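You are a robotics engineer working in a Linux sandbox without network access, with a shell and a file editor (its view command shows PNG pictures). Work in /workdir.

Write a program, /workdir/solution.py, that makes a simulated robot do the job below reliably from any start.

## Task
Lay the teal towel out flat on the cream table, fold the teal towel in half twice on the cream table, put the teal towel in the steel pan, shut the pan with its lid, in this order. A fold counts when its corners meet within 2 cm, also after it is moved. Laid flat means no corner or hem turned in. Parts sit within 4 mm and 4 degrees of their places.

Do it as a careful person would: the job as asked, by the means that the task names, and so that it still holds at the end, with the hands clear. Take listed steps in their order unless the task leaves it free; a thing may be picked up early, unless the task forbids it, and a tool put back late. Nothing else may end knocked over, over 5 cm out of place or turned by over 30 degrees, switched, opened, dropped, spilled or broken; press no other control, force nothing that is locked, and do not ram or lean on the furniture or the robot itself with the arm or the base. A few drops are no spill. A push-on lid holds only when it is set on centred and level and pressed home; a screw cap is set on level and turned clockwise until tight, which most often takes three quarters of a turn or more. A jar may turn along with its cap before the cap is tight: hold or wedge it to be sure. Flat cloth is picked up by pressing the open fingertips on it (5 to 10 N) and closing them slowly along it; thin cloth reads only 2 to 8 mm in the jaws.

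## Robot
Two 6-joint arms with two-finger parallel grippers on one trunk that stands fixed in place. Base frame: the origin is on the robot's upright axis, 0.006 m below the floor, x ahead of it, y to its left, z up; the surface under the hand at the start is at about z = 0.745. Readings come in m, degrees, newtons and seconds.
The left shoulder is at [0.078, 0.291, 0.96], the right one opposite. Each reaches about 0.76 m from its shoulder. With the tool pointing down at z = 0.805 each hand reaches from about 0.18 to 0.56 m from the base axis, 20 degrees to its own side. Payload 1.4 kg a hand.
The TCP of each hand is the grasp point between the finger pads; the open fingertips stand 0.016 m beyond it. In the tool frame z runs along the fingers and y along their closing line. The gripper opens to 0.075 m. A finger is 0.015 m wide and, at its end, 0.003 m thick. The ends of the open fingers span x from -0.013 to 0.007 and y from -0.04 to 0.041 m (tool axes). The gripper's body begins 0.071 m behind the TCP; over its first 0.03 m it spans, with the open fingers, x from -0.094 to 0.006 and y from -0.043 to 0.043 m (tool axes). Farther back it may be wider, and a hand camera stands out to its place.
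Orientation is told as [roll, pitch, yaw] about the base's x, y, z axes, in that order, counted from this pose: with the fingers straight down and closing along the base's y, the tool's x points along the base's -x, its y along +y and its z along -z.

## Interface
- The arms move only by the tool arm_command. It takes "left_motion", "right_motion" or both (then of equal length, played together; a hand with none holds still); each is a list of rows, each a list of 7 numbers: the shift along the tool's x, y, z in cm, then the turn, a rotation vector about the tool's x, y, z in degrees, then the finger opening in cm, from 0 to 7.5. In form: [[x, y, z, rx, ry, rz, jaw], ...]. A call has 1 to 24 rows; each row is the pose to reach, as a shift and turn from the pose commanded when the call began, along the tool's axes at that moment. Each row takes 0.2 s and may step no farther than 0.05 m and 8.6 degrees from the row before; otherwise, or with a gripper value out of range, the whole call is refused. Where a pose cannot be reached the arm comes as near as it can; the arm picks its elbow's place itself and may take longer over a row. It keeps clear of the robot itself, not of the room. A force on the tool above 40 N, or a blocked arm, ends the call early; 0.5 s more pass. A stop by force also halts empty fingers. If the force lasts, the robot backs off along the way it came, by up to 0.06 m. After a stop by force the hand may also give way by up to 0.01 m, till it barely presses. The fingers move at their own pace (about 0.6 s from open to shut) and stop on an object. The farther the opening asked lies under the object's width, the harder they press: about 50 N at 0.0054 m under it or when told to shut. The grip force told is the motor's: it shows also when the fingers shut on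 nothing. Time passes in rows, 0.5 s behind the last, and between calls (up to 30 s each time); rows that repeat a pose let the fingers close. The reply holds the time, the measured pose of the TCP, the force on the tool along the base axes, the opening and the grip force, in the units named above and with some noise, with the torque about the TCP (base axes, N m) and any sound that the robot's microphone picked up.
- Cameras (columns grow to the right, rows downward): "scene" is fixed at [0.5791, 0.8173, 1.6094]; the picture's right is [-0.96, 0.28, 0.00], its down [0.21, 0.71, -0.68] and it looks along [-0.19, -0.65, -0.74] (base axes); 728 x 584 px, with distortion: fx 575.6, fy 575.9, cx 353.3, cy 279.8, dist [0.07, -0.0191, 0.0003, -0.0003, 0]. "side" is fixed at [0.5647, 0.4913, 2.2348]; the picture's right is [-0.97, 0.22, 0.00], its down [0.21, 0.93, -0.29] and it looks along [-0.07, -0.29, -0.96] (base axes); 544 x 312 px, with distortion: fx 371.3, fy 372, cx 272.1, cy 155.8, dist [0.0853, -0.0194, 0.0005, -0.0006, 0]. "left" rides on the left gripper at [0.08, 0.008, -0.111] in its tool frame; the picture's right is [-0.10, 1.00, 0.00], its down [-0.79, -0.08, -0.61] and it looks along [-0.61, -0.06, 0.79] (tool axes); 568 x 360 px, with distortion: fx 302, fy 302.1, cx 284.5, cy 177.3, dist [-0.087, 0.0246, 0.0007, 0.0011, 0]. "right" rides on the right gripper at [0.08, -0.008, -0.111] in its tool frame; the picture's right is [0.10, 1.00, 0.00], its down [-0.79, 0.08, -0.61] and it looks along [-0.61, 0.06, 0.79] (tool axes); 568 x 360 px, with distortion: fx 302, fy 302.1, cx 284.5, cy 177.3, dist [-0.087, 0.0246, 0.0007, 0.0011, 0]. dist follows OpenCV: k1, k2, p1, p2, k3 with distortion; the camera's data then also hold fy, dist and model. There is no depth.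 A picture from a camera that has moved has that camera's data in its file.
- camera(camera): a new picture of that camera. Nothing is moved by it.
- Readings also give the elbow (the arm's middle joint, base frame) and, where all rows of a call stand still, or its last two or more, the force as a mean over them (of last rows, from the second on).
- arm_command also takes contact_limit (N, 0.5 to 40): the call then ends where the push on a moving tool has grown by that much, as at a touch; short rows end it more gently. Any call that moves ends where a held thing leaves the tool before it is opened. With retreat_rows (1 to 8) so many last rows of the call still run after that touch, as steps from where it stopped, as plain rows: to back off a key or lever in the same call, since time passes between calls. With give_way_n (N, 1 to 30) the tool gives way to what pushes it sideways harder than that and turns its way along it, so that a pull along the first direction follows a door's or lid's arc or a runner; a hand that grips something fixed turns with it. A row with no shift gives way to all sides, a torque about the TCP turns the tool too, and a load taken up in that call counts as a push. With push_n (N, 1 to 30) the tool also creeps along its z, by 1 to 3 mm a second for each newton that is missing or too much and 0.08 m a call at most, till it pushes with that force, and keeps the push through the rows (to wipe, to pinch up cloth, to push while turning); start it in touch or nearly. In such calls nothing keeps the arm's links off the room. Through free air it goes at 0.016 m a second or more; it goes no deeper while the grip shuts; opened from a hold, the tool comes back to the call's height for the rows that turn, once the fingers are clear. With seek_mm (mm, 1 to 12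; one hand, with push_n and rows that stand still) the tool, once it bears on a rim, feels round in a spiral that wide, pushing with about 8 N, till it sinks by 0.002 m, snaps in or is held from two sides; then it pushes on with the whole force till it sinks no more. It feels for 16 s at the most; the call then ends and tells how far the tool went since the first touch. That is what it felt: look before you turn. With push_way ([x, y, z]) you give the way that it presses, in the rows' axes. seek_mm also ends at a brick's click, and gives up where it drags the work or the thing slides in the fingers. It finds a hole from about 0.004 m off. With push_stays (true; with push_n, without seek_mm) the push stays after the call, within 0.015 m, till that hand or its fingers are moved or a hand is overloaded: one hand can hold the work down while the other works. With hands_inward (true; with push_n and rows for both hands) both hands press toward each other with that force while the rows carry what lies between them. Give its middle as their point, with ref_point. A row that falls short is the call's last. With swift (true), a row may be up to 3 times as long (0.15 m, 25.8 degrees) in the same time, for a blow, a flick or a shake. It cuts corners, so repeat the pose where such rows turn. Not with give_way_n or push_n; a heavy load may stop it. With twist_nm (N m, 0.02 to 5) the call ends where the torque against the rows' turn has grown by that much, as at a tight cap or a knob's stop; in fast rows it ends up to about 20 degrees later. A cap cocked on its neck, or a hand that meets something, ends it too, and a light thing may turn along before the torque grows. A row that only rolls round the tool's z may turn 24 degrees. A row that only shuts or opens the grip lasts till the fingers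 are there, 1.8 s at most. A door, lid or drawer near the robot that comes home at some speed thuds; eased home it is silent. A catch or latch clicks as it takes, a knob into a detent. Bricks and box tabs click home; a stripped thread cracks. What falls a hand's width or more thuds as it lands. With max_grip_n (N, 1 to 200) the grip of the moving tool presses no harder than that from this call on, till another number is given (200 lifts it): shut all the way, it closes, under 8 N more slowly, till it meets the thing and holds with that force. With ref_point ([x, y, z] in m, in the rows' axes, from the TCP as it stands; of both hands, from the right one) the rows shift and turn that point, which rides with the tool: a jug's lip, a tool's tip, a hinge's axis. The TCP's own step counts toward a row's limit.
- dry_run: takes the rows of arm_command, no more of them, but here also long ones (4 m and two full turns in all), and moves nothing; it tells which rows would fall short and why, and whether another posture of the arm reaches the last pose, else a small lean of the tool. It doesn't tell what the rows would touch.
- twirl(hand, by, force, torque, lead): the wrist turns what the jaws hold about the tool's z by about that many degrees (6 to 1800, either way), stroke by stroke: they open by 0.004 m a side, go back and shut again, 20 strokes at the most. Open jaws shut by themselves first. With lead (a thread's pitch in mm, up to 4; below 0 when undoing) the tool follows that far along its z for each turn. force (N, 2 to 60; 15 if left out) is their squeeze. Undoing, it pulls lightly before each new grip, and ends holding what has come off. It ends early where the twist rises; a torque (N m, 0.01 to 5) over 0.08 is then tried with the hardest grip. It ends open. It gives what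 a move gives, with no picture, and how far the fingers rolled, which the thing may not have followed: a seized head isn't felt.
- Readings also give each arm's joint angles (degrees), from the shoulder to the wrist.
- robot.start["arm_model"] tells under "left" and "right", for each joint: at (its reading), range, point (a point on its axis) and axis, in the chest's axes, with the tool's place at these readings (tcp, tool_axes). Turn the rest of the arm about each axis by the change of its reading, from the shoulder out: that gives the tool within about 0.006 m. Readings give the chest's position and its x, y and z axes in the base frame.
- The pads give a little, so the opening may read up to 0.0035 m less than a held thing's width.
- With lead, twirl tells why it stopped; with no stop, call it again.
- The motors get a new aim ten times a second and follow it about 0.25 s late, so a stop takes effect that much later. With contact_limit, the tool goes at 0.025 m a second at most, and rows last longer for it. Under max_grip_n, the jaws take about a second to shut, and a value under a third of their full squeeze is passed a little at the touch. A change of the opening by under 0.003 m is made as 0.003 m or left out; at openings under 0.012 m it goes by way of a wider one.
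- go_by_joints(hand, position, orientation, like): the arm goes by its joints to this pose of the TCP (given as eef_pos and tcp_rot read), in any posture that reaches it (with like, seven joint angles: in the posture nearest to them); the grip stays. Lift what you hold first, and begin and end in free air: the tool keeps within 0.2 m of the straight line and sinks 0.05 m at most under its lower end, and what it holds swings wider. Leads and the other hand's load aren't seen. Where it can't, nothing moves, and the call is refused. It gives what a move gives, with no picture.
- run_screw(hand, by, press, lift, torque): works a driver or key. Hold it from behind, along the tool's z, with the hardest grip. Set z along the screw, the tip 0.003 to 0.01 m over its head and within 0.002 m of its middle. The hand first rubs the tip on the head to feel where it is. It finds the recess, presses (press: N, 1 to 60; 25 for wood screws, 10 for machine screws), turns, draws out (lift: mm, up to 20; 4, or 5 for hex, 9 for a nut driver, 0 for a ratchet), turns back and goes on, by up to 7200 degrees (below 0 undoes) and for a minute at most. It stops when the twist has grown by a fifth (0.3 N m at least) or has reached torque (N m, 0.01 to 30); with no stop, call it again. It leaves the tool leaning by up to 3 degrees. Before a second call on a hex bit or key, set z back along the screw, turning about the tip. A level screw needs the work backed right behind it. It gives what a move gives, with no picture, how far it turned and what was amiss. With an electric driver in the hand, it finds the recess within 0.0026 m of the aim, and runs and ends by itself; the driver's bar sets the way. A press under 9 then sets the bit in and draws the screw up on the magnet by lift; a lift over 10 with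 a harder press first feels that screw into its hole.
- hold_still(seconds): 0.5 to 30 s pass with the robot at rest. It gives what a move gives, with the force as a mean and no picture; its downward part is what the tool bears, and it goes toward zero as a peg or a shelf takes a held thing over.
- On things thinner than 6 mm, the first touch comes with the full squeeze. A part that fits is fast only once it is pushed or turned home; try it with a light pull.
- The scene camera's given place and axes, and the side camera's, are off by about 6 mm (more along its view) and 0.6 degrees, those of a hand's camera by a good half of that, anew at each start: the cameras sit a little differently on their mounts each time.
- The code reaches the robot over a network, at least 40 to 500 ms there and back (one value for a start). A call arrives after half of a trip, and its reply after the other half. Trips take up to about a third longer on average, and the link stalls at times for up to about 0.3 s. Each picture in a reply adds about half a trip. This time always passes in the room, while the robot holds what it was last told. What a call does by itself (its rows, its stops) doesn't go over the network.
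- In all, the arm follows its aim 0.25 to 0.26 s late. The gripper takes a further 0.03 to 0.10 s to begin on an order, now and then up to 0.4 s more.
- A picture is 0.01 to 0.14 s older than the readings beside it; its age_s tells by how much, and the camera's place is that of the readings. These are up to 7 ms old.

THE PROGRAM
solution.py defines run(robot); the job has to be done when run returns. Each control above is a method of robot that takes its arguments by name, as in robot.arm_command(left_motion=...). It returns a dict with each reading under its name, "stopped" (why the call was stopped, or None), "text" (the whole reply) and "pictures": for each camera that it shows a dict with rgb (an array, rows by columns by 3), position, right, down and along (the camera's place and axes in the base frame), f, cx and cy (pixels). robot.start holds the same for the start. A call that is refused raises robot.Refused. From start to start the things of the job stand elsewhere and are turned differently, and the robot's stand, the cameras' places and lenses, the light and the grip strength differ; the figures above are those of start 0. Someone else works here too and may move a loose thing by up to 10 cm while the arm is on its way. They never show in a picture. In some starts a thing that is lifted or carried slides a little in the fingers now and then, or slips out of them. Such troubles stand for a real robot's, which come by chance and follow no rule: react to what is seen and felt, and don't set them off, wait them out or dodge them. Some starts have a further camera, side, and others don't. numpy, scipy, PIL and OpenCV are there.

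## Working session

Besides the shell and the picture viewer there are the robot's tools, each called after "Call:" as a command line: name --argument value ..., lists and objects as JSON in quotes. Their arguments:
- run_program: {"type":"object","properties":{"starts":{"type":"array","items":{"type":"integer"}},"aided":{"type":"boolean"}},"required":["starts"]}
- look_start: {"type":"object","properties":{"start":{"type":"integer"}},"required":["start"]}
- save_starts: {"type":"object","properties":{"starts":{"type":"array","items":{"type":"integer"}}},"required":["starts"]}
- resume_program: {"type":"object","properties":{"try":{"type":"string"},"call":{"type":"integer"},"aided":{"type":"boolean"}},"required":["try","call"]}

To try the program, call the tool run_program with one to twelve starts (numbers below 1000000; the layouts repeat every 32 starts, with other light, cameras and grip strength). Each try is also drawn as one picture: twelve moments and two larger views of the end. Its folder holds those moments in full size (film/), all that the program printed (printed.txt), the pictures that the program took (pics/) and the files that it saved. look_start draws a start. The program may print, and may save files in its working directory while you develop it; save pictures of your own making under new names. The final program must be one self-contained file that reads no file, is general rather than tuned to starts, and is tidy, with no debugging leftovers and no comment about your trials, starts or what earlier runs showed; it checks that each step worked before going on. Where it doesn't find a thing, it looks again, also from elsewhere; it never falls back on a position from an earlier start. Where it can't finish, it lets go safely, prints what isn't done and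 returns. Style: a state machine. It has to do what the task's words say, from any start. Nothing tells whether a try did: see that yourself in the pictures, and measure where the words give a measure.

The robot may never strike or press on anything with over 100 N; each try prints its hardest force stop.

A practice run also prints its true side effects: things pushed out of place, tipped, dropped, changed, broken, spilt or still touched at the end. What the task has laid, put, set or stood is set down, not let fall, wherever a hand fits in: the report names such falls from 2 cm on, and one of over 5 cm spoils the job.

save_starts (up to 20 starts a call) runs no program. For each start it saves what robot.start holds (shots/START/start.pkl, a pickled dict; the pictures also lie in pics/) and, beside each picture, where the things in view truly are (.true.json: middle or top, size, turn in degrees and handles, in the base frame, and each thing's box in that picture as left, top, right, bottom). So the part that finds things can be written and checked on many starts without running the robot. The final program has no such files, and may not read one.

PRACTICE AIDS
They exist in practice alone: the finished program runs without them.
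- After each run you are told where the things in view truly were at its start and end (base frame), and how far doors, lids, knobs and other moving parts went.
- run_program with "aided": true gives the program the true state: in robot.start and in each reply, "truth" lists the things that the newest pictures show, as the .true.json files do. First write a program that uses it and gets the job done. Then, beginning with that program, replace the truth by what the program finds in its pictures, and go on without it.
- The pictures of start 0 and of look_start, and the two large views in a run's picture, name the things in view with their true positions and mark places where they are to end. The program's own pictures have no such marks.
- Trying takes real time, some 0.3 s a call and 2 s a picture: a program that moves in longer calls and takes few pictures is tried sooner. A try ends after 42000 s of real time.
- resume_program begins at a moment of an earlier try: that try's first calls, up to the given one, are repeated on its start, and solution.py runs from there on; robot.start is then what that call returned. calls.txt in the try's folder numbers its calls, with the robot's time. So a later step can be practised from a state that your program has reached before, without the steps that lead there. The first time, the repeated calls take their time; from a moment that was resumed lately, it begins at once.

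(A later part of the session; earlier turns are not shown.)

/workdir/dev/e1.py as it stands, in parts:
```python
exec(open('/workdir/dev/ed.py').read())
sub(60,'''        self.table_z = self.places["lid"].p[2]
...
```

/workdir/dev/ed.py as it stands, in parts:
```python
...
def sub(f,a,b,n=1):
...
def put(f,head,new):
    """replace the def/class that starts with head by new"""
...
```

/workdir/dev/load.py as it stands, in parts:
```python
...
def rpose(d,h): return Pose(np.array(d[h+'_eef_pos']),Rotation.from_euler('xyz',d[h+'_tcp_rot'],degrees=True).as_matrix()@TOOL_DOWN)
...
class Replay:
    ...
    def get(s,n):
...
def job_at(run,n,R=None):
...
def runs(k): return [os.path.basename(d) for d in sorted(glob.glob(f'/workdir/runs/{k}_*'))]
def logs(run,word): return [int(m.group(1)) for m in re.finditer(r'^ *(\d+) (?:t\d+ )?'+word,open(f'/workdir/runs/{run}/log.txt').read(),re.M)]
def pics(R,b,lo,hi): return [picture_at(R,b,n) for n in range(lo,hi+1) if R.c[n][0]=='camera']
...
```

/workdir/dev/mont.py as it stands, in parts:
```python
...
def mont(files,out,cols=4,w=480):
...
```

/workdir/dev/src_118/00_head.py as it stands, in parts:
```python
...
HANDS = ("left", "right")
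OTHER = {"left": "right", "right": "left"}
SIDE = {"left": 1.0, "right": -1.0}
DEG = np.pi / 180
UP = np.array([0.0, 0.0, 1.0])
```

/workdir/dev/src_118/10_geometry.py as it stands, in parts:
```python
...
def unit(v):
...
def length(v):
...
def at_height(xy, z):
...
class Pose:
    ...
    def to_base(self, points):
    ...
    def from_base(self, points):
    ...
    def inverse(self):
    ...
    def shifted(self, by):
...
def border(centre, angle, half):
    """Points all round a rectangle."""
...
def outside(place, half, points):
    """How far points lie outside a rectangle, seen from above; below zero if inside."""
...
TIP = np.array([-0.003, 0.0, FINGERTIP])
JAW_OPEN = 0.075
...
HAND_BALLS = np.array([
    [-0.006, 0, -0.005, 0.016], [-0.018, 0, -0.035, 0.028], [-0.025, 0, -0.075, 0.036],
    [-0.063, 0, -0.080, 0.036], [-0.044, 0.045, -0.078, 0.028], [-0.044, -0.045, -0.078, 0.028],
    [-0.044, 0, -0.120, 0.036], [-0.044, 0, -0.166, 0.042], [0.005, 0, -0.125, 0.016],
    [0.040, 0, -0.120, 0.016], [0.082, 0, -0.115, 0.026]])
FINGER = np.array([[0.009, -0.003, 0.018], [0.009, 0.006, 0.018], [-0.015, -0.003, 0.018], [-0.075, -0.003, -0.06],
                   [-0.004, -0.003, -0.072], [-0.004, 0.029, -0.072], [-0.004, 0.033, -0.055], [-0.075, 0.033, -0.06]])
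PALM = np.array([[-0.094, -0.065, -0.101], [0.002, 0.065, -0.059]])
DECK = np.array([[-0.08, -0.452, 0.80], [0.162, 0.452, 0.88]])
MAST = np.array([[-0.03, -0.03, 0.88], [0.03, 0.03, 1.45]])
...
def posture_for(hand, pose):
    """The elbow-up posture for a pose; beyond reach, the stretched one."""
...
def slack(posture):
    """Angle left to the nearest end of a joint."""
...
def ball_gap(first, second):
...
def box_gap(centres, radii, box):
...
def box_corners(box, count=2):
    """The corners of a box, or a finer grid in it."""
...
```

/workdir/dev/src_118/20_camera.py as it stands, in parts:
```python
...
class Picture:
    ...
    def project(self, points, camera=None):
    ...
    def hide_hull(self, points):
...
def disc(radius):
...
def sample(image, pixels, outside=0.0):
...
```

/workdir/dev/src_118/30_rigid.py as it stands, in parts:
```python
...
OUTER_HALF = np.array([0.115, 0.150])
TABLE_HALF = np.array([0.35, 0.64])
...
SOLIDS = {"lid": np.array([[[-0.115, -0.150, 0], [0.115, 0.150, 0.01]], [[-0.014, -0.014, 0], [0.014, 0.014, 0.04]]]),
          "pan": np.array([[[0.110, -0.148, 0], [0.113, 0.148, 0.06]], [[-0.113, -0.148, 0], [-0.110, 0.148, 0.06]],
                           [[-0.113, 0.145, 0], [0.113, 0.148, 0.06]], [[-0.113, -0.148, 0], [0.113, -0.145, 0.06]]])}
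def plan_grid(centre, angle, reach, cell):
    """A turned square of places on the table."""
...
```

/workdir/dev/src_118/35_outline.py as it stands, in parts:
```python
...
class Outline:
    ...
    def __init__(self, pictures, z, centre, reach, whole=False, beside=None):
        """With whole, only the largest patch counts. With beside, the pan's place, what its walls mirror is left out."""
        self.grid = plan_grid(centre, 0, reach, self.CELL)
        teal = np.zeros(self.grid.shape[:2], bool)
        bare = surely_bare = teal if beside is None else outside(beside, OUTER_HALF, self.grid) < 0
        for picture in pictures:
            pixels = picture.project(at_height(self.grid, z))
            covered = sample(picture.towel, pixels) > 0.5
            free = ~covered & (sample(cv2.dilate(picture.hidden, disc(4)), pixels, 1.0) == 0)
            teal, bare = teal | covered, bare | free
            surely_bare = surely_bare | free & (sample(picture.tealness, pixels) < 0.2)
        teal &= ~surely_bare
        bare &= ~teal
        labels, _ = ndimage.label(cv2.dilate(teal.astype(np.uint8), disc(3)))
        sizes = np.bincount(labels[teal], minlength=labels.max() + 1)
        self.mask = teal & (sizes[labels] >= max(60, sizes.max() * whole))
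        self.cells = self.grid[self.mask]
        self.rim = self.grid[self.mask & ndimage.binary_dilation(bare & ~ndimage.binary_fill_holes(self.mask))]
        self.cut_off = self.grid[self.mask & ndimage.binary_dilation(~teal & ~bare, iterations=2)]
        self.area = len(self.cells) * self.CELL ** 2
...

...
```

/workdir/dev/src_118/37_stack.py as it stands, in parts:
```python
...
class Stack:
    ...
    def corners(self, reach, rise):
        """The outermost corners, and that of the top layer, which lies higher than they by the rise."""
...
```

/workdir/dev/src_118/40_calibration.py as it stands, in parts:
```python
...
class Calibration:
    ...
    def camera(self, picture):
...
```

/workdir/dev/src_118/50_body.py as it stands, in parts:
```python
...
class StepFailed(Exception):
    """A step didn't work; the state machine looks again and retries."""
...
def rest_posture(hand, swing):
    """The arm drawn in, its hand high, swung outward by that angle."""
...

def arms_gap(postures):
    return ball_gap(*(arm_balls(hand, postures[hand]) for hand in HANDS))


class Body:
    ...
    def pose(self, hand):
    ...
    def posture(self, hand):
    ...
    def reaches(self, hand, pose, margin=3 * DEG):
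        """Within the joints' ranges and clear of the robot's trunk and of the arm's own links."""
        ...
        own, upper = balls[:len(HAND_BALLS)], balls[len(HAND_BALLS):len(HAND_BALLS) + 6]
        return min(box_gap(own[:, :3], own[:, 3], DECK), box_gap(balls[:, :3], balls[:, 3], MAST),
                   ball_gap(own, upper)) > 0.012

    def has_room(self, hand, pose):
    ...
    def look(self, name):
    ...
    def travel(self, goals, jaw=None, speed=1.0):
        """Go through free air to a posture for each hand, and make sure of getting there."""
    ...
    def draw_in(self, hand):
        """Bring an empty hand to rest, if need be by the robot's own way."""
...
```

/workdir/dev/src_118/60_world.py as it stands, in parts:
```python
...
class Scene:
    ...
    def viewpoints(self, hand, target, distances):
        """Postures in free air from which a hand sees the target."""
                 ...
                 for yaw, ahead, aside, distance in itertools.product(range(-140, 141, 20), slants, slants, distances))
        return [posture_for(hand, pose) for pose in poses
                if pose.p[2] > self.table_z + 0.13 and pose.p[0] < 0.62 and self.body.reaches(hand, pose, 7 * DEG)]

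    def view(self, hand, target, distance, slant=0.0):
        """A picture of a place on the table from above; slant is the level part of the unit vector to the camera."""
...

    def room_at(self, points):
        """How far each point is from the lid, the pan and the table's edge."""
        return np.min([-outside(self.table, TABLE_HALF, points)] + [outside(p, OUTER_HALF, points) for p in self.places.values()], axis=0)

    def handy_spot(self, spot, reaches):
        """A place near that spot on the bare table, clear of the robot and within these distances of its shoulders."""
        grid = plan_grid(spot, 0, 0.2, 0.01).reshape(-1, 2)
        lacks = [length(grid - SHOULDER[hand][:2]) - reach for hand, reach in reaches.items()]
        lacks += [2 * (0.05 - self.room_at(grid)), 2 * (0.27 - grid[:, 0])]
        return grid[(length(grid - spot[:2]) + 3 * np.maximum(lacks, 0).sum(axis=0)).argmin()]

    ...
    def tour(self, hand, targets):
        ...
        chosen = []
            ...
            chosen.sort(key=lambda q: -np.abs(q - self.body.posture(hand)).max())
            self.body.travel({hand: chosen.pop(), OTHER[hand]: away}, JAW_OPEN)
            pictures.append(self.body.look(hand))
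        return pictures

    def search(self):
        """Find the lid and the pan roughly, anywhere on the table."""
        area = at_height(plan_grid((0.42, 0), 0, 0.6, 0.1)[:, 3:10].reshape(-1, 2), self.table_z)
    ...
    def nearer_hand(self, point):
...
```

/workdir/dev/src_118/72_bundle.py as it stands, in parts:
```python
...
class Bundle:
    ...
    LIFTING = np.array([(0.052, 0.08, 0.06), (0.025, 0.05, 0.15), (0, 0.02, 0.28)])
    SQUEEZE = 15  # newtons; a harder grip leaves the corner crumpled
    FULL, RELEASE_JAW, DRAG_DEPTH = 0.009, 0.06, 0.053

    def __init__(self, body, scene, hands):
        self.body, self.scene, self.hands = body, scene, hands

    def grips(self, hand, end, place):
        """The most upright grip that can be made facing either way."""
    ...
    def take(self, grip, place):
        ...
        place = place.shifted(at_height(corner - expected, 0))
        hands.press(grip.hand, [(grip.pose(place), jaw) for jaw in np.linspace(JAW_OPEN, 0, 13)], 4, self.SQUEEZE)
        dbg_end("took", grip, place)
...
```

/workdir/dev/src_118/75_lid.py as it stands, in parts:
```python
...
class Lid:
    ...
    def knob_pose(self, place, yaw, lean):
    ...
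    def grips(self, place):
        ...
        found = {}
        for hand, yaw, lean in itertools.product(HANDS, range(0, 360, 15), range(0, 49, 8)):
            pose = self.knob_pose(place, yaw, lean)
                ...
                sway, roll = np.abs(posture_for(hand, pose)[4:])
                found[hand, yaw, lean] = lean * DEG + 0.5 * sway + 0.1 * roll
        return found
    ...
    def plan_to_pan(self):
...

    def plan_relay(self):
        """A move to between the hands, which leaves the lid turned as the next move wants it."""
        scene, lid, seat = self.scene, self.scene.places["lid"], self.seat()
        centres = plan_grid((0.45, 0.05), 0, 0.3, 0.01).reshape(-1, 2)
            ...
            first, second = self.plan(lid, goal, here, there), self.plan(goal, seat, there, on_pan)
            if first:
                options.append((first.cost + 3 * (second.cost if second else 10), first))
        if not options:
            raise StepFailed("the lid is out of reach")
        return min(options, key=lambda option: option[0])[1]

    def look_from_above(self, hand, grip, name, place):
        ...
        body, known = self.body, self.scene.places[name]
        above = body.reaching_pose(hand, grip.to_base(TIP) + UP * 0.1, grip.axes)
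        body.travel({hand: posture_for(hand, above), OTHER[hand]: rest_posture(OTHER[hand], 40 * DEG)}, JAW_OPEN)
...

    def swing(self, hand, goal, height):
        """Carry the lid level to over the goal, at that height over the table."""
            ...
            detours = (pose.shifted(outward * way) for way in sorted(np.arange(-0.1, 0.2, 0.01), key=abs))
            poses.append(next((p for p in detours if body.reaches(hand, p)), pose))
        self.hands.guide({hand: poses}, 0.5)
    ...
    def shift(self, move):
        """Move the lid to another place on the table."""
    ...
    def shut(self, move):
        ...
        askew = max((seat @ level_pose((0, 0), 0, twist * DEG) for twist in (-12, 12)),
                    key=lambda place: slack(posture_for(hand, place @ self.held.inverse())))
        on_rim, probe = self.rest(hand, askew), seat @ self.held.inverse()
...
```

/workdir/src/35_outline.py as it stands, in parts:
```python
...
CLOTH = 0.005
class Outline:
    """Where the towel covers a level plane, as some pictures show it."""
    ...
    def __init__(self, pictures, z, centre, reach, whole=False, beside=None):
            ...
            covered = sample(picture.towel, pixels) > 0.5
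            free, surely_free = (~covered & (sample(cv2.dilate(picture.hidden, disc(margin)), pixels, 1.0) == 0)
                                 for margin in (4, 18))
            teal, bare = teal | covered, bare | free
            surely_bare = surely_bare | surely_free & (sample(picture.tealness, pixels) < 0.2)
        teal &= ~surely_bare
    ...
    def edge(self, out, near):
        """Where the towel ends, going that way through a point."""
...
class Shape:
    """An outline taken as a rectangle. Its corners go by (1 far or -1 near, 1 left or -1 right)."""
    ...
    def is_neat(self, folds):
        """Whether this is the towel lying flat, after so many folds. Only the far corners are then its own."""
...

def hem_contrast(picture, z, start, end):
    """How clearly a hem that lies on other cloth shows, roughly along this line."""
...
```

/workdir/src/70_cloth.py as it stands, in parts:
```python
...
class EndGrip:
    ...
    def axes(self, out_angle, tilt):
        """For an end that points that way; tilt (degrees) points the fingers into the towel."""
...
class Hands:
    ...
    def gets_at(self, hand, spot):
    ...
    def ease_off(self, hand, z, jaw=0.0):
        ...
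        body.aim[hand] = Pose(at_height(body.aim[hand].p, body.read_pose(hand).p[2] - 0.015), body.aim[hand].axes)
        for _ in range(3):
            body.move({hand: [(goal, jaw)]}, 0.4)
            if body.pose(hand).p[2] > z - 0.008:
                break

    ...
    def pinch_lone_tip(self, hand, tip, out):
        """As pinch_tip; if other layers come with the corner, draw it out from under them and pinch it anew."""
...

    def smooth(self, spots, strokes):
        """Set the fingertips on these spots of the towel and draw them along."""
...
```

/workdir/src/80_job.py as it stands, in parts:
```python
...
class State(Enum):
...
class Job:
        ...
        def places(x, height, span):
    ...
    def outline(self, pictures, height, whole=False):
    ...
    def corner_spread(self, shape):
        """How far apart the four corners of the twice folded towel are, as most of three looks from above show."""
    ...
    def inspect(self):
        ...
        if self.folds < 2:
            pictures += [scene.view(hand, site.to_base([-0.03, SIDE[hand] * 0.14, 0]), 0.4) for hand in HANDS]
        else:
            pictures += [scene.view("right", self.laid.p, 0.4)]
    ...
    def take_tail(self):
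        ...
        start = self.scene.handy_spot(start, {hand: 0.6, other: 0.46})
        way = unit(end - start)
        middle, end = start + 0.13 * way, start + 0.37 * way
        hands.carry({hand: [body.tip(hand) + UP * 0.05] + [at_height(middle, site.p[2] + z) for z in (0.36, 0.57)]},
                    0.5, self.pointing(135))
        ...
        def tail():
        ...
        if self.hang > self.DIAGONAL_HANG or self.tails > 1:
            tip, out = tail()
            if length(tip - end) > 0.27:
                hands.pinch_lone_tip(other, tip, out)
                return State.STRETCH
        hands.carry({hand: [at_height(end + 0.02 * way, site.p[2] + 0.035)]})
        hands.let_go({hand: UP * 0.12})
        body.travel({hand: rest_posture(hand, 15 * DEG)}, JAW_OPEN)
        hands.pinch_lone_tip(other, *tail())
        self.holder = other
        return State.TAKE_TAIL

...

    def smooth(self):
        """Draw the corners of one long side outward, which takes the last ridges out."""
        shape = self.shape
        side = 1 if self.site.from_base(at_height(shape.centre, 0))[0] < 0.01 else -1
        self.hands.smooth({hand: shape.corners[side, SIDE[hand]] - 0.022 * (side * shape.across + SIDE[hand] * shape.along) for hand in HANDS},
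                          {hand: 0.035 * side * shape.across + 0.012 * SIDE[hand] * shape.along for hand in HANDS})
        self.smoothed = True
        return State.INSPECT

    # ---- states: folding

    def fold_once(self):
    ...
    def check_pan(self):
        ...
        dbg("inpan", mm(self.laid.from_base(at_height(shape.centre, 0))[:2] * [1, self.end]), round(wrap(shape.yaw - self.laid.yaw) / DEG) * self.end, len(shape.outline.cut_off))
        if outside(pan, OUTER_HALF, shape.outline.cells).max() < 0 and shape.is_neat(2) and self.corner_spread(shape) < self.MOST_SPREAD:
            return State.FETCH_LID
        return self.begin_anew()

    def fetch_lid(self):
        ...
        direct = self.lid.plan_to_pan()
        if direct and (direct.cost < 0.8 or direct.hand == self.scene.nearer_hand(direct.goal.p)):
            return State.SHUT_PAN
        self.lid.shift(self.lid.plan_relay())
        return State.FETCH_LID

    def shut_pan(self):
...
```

```bash
cd /workdir && cat > dev/e.py <<'EOF'
exec(open('/workdir/dev/ed.py').read())
sub(10,"DECK = np.array([[-0.08, -0.452, 0.80], [0.162, 0.452, 0.88]])","DECK = np.array([[-0.08, -0.434, 0.796], [0.166, 0.434, 0.87]])")
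sub(10,"FINGER = np.array(","OPEN_FINGER_BALLS = np.array([[-0.004, 0.04, 0.005, 0.012], [-0.004, -0.04, 0.005, 0.012],\n                              [-0.018, 0.055, -0.055, 0.02], [-0.018, -0.055, -0.055, 0.02]])\nFINGER = np.array(")
sub(50,'''        return min(box_gap(own[:, :3], own[:, 3], DECK), box_gap(balls[:, :3], balls[:, 3], MAST),
                   ball_gap(own, upper)) > 0.012
''','''        return min(box_gap(own[:, :3], own[:, 3], DECK), box_gap(balls[:, :3], balls[:, 3], MAST), ball_gap(own, upper),
                   box_gap(pose.to_base(OPEN_FINGER_BALLS[:, :3]), OPEN_FINGER_BALLS[:, 3], DECK)) > 0.012
''')
sub(60,'''        return [posture_for(hand, pose) for pose in poses
                if pose.p[2] > self.table_z + 0.13 and pose.p[0] < 0.62 and self.body.reaches(hand, pose, 7 * DEG)]
''','''        postures = (posture_for(hand, pose) for pose in poses
                    if pose.p[2] > self.table_z + 0.13 and pose.p[0] < 0.62 and self.body.reaches(hand, pose, 7 * DEG))
        return [posture for posture in postures if posture[2] < 132 * DEG]
''')
sub(60,'''            self.body.travel({hand: chosen.pop(), OTHER[hand]: away}, JAW_OPEN)
            pictures.append(self.body.look(hand))
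''','''            try:
                self.body.travel({hand: chosen.pop(), OTHER[hand]: away}, JAW_OPEN)
            except StepFailed:
                self.body.draw_in(hand)
            pictures.append(self.body.look(hand))
''')
sub(75,"range(0, 49, 8)","range(-24, 49, 8)")
sub(75,"found[hand, yaw, lean] = lean * DEG + ","found[hand, yaw, lean] = max(lean, -2 * lean) * DEG + ")
sub(75,"grip.to_base(TIP) + UP * 0.1, grip.axes)","grip.to_base(TIP - [0, 0, 0.08]) + UP * 0.02, grip.axes)")
sub(75,'''    def swing(self, hand, goal, height):''','''    def gap_to_robot(self, place):
        return box_gap(at_height(border(place.p, place.yaw, OUTER_HALF), place.p[2] + 0.01), 0, DECK)

    def swing(self, hand, goal, height):''')
sub(75,"if body.reaches(hand, p)), pose))","if body.reaches(hand, p) and self.gap_to_robot(p @ self.held) > 0.012), pose))")
sub(75,"key=lambda place: slack(posture_for(hand, place @ self.held.inverse())))","key=lambda place: min(slack(posture_for(hand, place @ self.held.inverse())), 20 * self.gap_to_robot(place)))")
sub(75,'''        """A move to between the hands, which leaves the lid turned as the next move wants it."""
''','''        """A move to between the hands that makes the move onto the pan easier than that one; None if there is none."""
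''')
sub(75,"def plan_relay(self):","def plan_relay(self, direct):")
sub(75,'''            if first:
                options.append((first.cost + 3 * (second.cost if second else 10), first))
        if not options:
            raise StepFailed("the lid is out of reach")
        return min(options, key=lambda option: option[0])[1]
''','''            if first and (direct is None or second and second.cost < direct.cost - 0.35):
                options.append((first.cost + 3 * (second.cost if second else 10), first))
        return min(options, key=lambda option: option[0], default=(0, None))[1]
''')
sub(80,'''        if direct and (direct.cost < 0.8 or direct.hand == self.scene.nearer_hand(direct.goal.p)):
            return State.SHUT_PAN
        self.lid.shift(self.lid.plan_relay())
        return State.FETCH_LID
''','''        relay = None if direct and direct.cost < 0.8 else self.lid.plan_relay(direct)
        if relay:
            self.lid.shift(relay)
            return State.FETCH_LID
        if direct is None:
            raise StepFailed("the lid is out of reach")
        return State.SHUT_PAN
''')
sub(80,'''        way = unit(end - start)
        middle, end = start + 0.13 * way, start + 0.37 * way
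''','''        for _ in range(3):
            end = self.scene.handy_spot(start + 0.37 * unit(end - start), {hand: 0.58}, clear_of=())
        way = unit(end - start)
''')
sub(80,"at_height(middle, site.p[2] + z)","at_height(start + 0.13 * way, site.p[2] + z)")
sub(60,'''    def room_at(self, points):
        """How far each point is from the lid, the pan and the table's edge."""
        return np.min([-outside(self.table, TABLE_HALF, points)] + [outside(p, OUTER_HALF, points) for p in self.places.values()], axis=0)

    def handy_spot(self, spot, reaches):
        """A place near that spot on the bare table, clear of the robot and within these distances of its shoulders."""
''','''    def room_at(self, points, names=("lid", "pan")):
        """How far each point is from the table's edge, the lid and the pan."""
        to_things = [outside(self.places[name], OUTER_HALF, points) for name in names]
        return np.min([-outside(self.table, TABLE_HALF, points), *to_things], axis=0)

    def handy_spot(self, spot, reaches, clear_of=("lid", "pan")):
        """A place near that spot on the table, clear of the robot and within these distances of its shoulders."""
''')
sub(60,"(0.05 - self.room_at(grid))","(0.05 - self.room_at(grid, clear_of))")
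sub(80,'''            if length(tip - end) > 0.27:
''','''            if length(tip - end) > 0.27 and hands.gets_at(other, tip - 0.05 * out):
''')
sub(80,'''        hands.pinch_lone_tip(other, *tail())
        self.holder = other
''','''        tip, out = tail()
        self.holder = other if hands.gets_at(other, tip - 0.07 * out) else hand
        if self.holder == hand:
            body.travel({other: rest_posture(other, 15 * DEG)})
        hands.pinch_lone_tip(self.holder, tip, out)
''')
put(80,'def smooth(','''
    def smooth(self):
        """Draw the corners of one long side outward, which takes the last ridges out."""
        shape, self.smoothed = self.shape, True
        spots = {side: {hand: shape.corners[side, SIDE[hand]] - 0.022 * (side * shape.across + SIDE[hand] * shape.along) for hand in HANDS}
                 for side in (1, -1)}
        lies_near = self.site.from_base(at_height(shape.centre, 0))[0] < 0.01
        side = 1 if lies_near and all(itertools.starmap(self.hands.gets_at, spots[1].items())) else -1
        self.hands.smooth(spots[side], {hand: 0.035 * side * shape.across + 0.012 * SIDE[hand] * shape.along for hand in HANDS})
        return State.INSPECT
''')
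sub(72,"    SQUEEZE = 15  # newtons; a harder grip leaves the corner crumpled\n","")
sub(72,"        self.body, self.scene, self.hands = body, scene, hands\n","        self.body, self.scene, self.hands = body, scene, hands\n        self.squeeze = 15  # newtons, no more than it takes: a hard grip leaves the corner crumpled\n")
sub(72,"self.SQUEEZE","self.squeeze")
sub(80,'''        if outside(pan, OUTER_HALF, shape.outline.cells).max() < 0 and shape.is_neat(2) and self.corner_spread(shape) < self.MOST_SPREAD:
            return State.FETCH_LID
''','''        if not shape.is_neat(2):
            self.bundle.squeeze = 24
        elif outside(pan, OUTER_HALF, shape.outline.cells).max() < 0 and self.corner_spread(shape) < self.MOST_SPREAD:
            return State.FETCH_LID
''')
EOF
python3 dev/e.py; grep -h "def border" -A7 src/*.py; cat > dev/t114.py <<'EOF'
exec(open('/workdir/dev/load.py').read())
for run in runs(118)+runs(115)[:8]:
    for n in logs(run,'FETCH_LID')[:2]:
        job,R=job_at(run,n);L=job.lid;t0=time.time();d=L.plan_to_pan();r=None if d and d.cost<.8 else L.plan_relay(d)
        f=lambda m:m and f"{m.hand} {m.cost:.2f} lean {np.arccos(-m.grip.axes[2,2])/DEG:.0f} {m.goal.p[:2]}"
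        print(run,n,job.scene.places['lid'].p[:2],'direct',f(d),'| relay',f(r),f'{time.time()-t0:.1f}')
job,R=job_at('118_start205',46);print(sorted((round(v,2),k) for k,v in job.lid.grips(job.scene.places['lid']).items())[:6])
job,R=job_at('118_start92',341);P=pics(R,job.body,340,345)
s=Shape(Outline(P,job.scene.table_z+.0025,job.site.p,.65,True),0);print(s.is_neat(0),s.outline.area,s.raggedness,s.angles.values())
for run in('118_start73','118_start212'):
    job,R=job_at(run,0);T=R.truth['pan'];S=job.scene
    for d in((.29,.36),(.4,.5)): print(run,[len(S.viewpoints('right',np.r_[np.array(T['centre'][:2])+o,.74],d)) for o in((0,0),(0,.1),(0,-.1))])
EOF
python3 dev/t114.py
```

```text
def border(centre, angle, half):
    """Points all round a rectangle."""
    return refined(rectangle(centre, angle, half)[[0, 1, 2, 3, 0]], 10)


def outside(place, half, points):
    """How far points lie outside a rectangle, seen from above; below zero if inside."""
    beyond = np.abs(place.from_base(at_height(points, place.p[2]))[..., :2]) - half
118_start73 334 [0.631 0.162] direct None | relay left 1.26 lean 32 [ 0.36 -0.08] 2.0
118_start73 354 [0.572 0.104] direct right 2.23 lean 40 [ 0.093 -0.544] | relay left 0.93 lean 24 [ 0.36 -0.08] 2.0
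118_start88 646 [0.477 0.408] direct None | relay left 0.10 lean 0 [ 0.36 -0.02] 2.2
118_start88 661 [ 0.36 -0.02] direct right 0.09 lean 0 [ 0.539 -0.411] | relay None 0.2
118_start90 428 [0.474 0.456] direct None | relay left 0.22 lean 0 [ 0.36 -0.02] 2.1
118_start90 443 [ 0.36 -0.02] direct right 0.11 lean 0 [ 0.499 -0.486] | relay None 0.2
118_start94 725 [0.237 0.482] direct None | relay left 0.24 lean 0 [ 0.36 -0.02] 2.1
118_start94 741 [ 0.36 -0.02] direct right 0.11 lean 0 [ 0.517 -0.407] | relay None 0.2
115_start80 438 [0.446 0.499] direct None | relay left 0.12 lean 0 [ 0.36 -0.01] 2.2
115_start80 454 [ 0.36 -0.01] direct right 0.08 lean 0 [ 0.384 -0.343] | relay None 0.2
115_start82 682 [0.431 0.318] direct None | relay left 0.15 lean 0 [ 0.36 -0.02] 2.1
115_start82 702 [0.476 0.286] direct None | relay left 0.15 lean 0 [ 0.36 -0.02] 2.2
115_start83 430 [0.446 0.556] direct None | relay left 0.11 lean 0 [0.4  0.04] 1.9
115_start83 445 [0.4  0.04] direct right 0.27 lean 0 [ 0.537 -0.323] | relay None 0.2
115_start84 836 [0.456 0.565] direct None | relay left 0.11 lean 0 [0.36 0.12] 1.9
115_start84 851 [0.36 0.12] direct right 0.40 lean 0 [ 0.569 -0.219] | relay None 0.2
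[(np.float64(0.07), ('left', 75, 0)), (np.float64(0.08), ('left', 330, 0)), (np.float64(0.11), ('left', 315, 0)), (np.float64(0.27), ('left', 75, 8)), (np.float64(0.28), ('left', 330, 8)), (np.float64(0.39), ('left', 75, -8))]
False 0.12199199999999999 0.02762634234345321 dict_values([0.6150000000000001, 1.6950000000000003, 1.8250000000000004, 1.8250000000000004])
118_start73 [155, 51, 165]
118_start73 [46, 4, 92]
118_start212 [211, 178, 177]
118_start212 [82, 45, 116]
```

```bash
cd /workdir && cat > dev/e.py <<'EOF'
exec(open('/workdir/dev/ed.py').read())
sub(50,'''        return min(box_gap(own[:, :3], own[:, 3], DECK), box_gap(balls[:, :3], balls[:, 3], MAST), ball_gap(own, upper),
                   box_gap(pose.to_base(OPEN_FINGER_BALLS[:, :3]), OPEN_FINGER_BALLS[:, 3], DECK)) > 0.012
''','''        return min(deck_gap(pose), box_gap(balls[:, :3], balls[:, 3], MAST), ball_gap(own, upper)) > 0.012
''')
sub(50,'''def arms_gap(''','''def deck_gap(pose):
    """How far an open hand is from the deck that carries the arms."""
    balls = np.vstack([HAND_BALLS, OPEN_FINGER_BALLS])
    return box_gap(pose.to_base(balls[:, :3]), balls[:, 3], DECK)


def arms_gap(''')
sub(75,"+ 0.5 * sway + 0.1 * roll","+ 0.5 * sway + 0.1 * roll + 20 * max(0.0, 0.04 - deck_gap(pose))")
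EOF
python3 dev/e.py; python3 - <<'EOF'
exec(open('/workdir/dev/load.py').read())
job,R=job_at('118_start205',46);L=job.lid;lid=job.scene.places['lid'];print([(round(v,2),k,[round(deck_gap(L.knob_pose(lid,*k[1:]).shifted(UP*z))*1e3) for z in(0,.04,.08)]) for v,k in sorted((v,k) for k,v in L.grips(lid).items())[:4]], deck_gap(rpose(R.c[50][2],'left')))
job,R=job_at('118_start92',341);P=pics(R,job.body,340,345);g=plan_grid(job.site.p,0,.33,.002);ims=[]
for p in P:
    px=p.project(at_height(g,job.scene.table_z+.0025));ims.append((p.name,np.dstack([sample(p.towel,px)*255,sample(p.hidden,px,1.)*120,(sample(p.tealness,px)<.2)*100]).astype(np.uint8)))
o=Outline(P,job.scene.table_z+.0025,job.site.p,.33,True);ims.append(('all',np.dstack([o.mask*255]*3).astype(np.uint8)));mont(ims,'dev/t.png',4,330)
EOF
```

```text
[(np.float64(0.46), ('left', 75, 0), [20, 17, 17]), (np.float64(0.54), ('left', 330, 0), [17, 26, 26]), (np.float64(0.61), ('left', 315, 0), [15, 15, 15]), (np.float64(0.63), ('left', 75, -8), [28, 16, 16])] -0.0011920406001315227
```

View /workdir/dev/t.png

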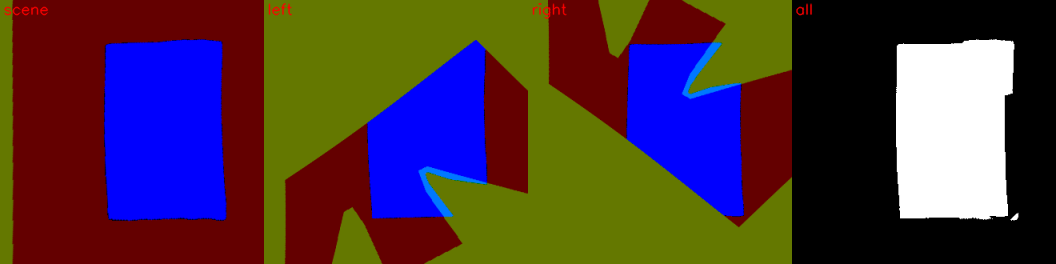

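```bash
cd /workdir && cat > dev/e.py <<'EOF'
exec(open('/workdir/dev/ed.py').read())
sub(35,'''            free, surely_free = (~covered & (sample(cv2.dilate(picture.hidden, disc(margin)), pixels, 1.0) == 0)
                                 for margin in (4, 18))
''','''            free = ~covered & (sample(cv2.dilate(picture.hidden, disc(4)), pixels, 1.0) == 0)
''')
sub(35,"surely_free &","free &")
sub(35,'''def hem_contrast(''','''def line_up(picture, fixed, centre):
    """Shift a hand camera's place until its picture shows the towel where that of the fixed camera does."""
    cell, most = 0.003, 8
    grid = at_height(plan_grid(centre, 0, 0.4, cell), centre[2])
    seen, known = (np.float32(np.where(sample(p.towel, p.project(grid)) > 0.5, 1, -1.0 * (sample(p.hidden, p.project(grid), 1.0) == 0)))
                   for p in (picture, fixed))
    shifts = plan_grid((0, 0), 0, most + 0.1, 1).reshape(-1, 2).round()
    scores = cv2.matchTemplate(known, seen[most:-most, most:-most], cv2.TM_CCORR).ravel() - 30 * length(shifts)
    picture.camera = picture.camera.shifted(at_height(cell * shifts[scores.argmax()], 0))
    return picture


def hem_contrast(''')
sub(80,'''            pictures += [scene.view(hand, site.to_base([-0.03, SIDE[hand] * 0.14, 0]), 0.4) for hand in HANDS]
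''','''            views = [scene.view(hand, site.to_base([-0.03, SIDE[hand] * 0.14, 0]), 0.4) for hand in HANDS]
            pictures += [line_up(view, pictures[0], site.p + UP * CLOTH * (0.6 + self.folds)) for view in views]
''')
EOF
python3 dev/e.py; cat > dev/t115.py <<'EOF'
exec(open('/workdir/dev/load.py').read())
E=[]
for run in runs(sys.argv[1]):
    R=Replay(run);ends=logs(run,'shape')
    for n in logs(run,'INSPECT'):
        e=min([i for i in ends if i>n],default=None);job,_=job_at(run,n,R)
        if e is None or job.folds==2 or e>n+12: continue
        P=pics(R,job.body,n,e);R.get(e);T=R.truth['towel'];c=np.array(T['own_corners'])[:,:2]
        if job.folds==0 and T['lies_open']<.9: continue
        for w in SOLIDS['pan']: P[0].hide_hull(job.scene.places['pan'].to_base(box_corners(w)))
        o=[]
        for k in (0,1):
            if k: b=[p.camera.p for p in P[1:3]];[line_up(p,P[0],job.site.p+UP*CLOTH*(.6+job.folds)) for p in P[1:3]];sh=[((p.camera.p-q)[:2]*1e3).round().astype(int).tolist() for p,q in zip(P[1:],b)]
            s=Shape(Outline(P,job.scene.table_z+.0025*2**job.folds,job.site.p,.4,True,job.scene.places['pan']),job.site.yaw)
            o.append((bool(s.is_neat(job.folds)),max(length(c-v).min() for (a,_),v in s.corners.items() if a==1 or not job.folds),s))
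        E.append([o[0][1],o[1][1]])
        if o[0][0]!=o[1][0]: print(run,n,job.folds,T['lies_open'],o[0][0],o[1][0],sh,s.widths,round(s.outline.area,3),np.round(np.array(list(s.angles.values()))/DEG))
print(len(E),np.mean(E,0),np.percentile(E,90,axis=0))
EOF
(python3 dev/t115.py 115 > /tmp/a.txt &  python3 dev/t115.py 118; wait; cat /tmp/a.txt)
```

```text
118_start91 691 1 0.51 True False [[3, 6], [6, 6]] [0.136 0.148] 0.068 [133. 112.  80.  99.]
118_start92 283 0 1.0 False True [[3, 3], [18, -3]] [0.287 0.288] 0.129 [102.  95. 101. 101.]
118_start92 339 0 1.0 False True [[3, 3], [21, -3]] [0.287 0.286] 0.127 [ 98. 100.  89. 107.]
118_start92 511 0 1.0 False True [[3, 3], [18, -3]] [0.284 0.286] 0.128 [104. 102.  99.  90.]
118_start92 521 0 1.0 False True [[3, 3], [18, -3]] [0.291 0.286] 0.131 [101. 104. 106.  97.]
118_start92 575 0 1.0 False True [[3, 3], [21, -3]] [0.28 0.29] 0.126 [115. 102.  87. 104.]
118_start92 697 0 1.0 False True [[3, 3], [21, -6]] [0.286 0.291] 0.128 [ 76. 102.  92. 105.]
118_start92 818 0 1.0 False True [[3, 3], [21, -3]] [0.284 0.288] 0.128 [ 77.  97.  98. 102.]
118_start92 828 0 1.0 False True [[3, 3], [21, -3]] [0.289 0.291] 0.13 [ 89. 101. 104. 108.]
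118_start92 962 0 1.0 False True [[3, 3], [21, -3]] [0.286 0.294] 0.131 [ 95.  99. 101.  96.]
118_start92 1085 0 1.0 False True [[3, 3], [21, -3]] [0.28  0.294] 0.128 [ 99.  99.  97. 100.]
118_start92 1123 0 1.0 False True [[0, 3], [18, -3]] [0.288 0.286] 0.129 [113.  95. 105.  99.]
118_start92 1179 0 1.0 False True [[3, 3], [21, -3]] [0.281 0.288] 0.127 [102. 100.  83. 102.]
110 [0.022 0.022] [0.044 0.045]
46 [0.007 0.007] [0.013 0.013]
```

```bash
cd /workdir && for r in 115 118; do python3 dev/brief.py $r | grep -o "cp([0-9.]*)<[^>]*>" | paste -sd' '; done; cat src/37_stack.py; cat > dev/var.py <<'EOF'
MAX_T=1700
def after(job,name,nxt):
    global MAX_T
    if name=='fold_once' and ROBOT.t<1500: MAX_T=max(MAX_T,ROBOT.t+450)
    if nxt is State.FETCH_LID and not job.stowed and ROBOT.t<1600: MAX_T=max(MAX_T,ROBOT.t+300)
    if nxt is State.GRAB and ROBOT.t>1350: MAX_T=0
    return nxt
EOF
cp -r src dev/src_119; dev/build.sh dev/var.py dev/job.py
```

```text
cp(18)<18n3l-c0/18> cp(32)<32n1l-c0/32> cp(29)<34n18l-c0/29> cp(13)<14n3l-c0/13> cp(12)<13n6l-c0/12> cp(15)<18n2l-c0/15> cp(26)<8n1l-c0/26> cp(17)<18n6l-c0/17>
cp(18)<18n2l-c0/18> cp(13)<13n5l-c0/13> cp(13)<10n1l-c0/13> cp(23)<22n12l-c0/23> cp(13)<9n3l-c0/13>


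# ---------------------------------------------------------------- measuring a fold

def spread(points):
    """The largest distance between any two points."""
    return length(points[:, None] - points).max()


class Stack:
    """Layers that end in a corner, which points between the ways out and side, as one picture shows them."""

    CELL, MARGIN, CLEAR_STEP = 0.001, 0.025, 0.06

    def __init__(self, picture, z, near, out, side, radius=0.05):
        inward = np.arange(-self.MARGIN, 0.075, self.CELL)
        self.out, self.side = out, side
        self.corner = Outline([picture], z, near, radius + 0.07).corner(out + side, near, radius)
        self.grid = self.corner - inward[:, None, None] * side - inward[None, :, None] * out
        pixels = picture.project(at_height(self.grid, z))
        self.cloth, self.grey = sample(picture.towel, pixels) > 0.5, sample(picture.grey, pixels)
        self.cells = self.grid[ndimage.binary_erosion(self.cloth)]
        self.slant = (picture.camera.p[:2] - self.corner) / (picture.camera.p[2] - z)
        if len(self.cells) < 1000:
            raise StepFailed("the towel isn't where it was expected")

    def sticking_out(self, *shares):
        """The outermost corners, seen along ways between side (share 0) and out (share 1)."""
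        return self.cells[[np.argmax(self.cells @ (share * self.out + (1 - share) * self.side)) for share in shares]]

    def notch(self):
        """How far to the side other layers stand out beyond the one that shows farthest out."""
        return np.ptp(self.sticking_out(0.15, 0.8) @ self.side)

    def top_corner(self, reach):
        """Where the top layer's two edges meet, no farther in than that; each shows as a step up from its own shadow."""
        score = (self.last_edges(self.cloth, self.grey) + 0.02) * (self.last_edges(self.cloth.T, self.grey.T).T + 0.02)
        score /= 1 + (length(self.grid - self.corner) / 0.03) ** 2
        count = round((self.MARGIN + reach) / self.CELL)
        return self.grid[np.unravel_index(score[:count, :count].argmax(), (count, count))]

    def corners(self, reach, rise):
        """The outermost corners, and that of the top layer, which lies higher than they by the rise."""
        return np.vstack([self.top_corner(reach) + rise * self.slant, self.sticking_out(0.25, 0.5, 0.75)])

    def last_edges(self, cloth, grey):
        """For each cell, how clearly an edge runs down its column from there, with no other edge farther in."""
        step = np.roll(grey, -2, axis=1) - np.roll(grey, 1, axis=1)
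        step -= np.maximum(ndimage.median_filter(step, (3, 13)), 0)
        step = np.where(np.roll(cloth, 3, axis=1), step / self.CLEAR_STEP, 1.0)
        step = np.clip(np.where(cloth, step, 0), -1.5, 1.5)
        lines = np.max([np.mean([np.roll(step, (-down, -round(slant * down)), axis=(0, 1)) for down in range(2, 24)], axis=0)
                        for slant in np.arange(-0.3, 0.31, 0.075)], axis=0)
        lines = np.interp(lines, (0.2, 0.7, 1.5), (0, 0.8, 1))
        lines[:, 72:] = 0
        return lines * (1 - np.max([np.roll(lines, -shift, axis=1) for shift in range(7, 28)], axis=0))
built
undefined set() set() unused {'VARIANT'}
```

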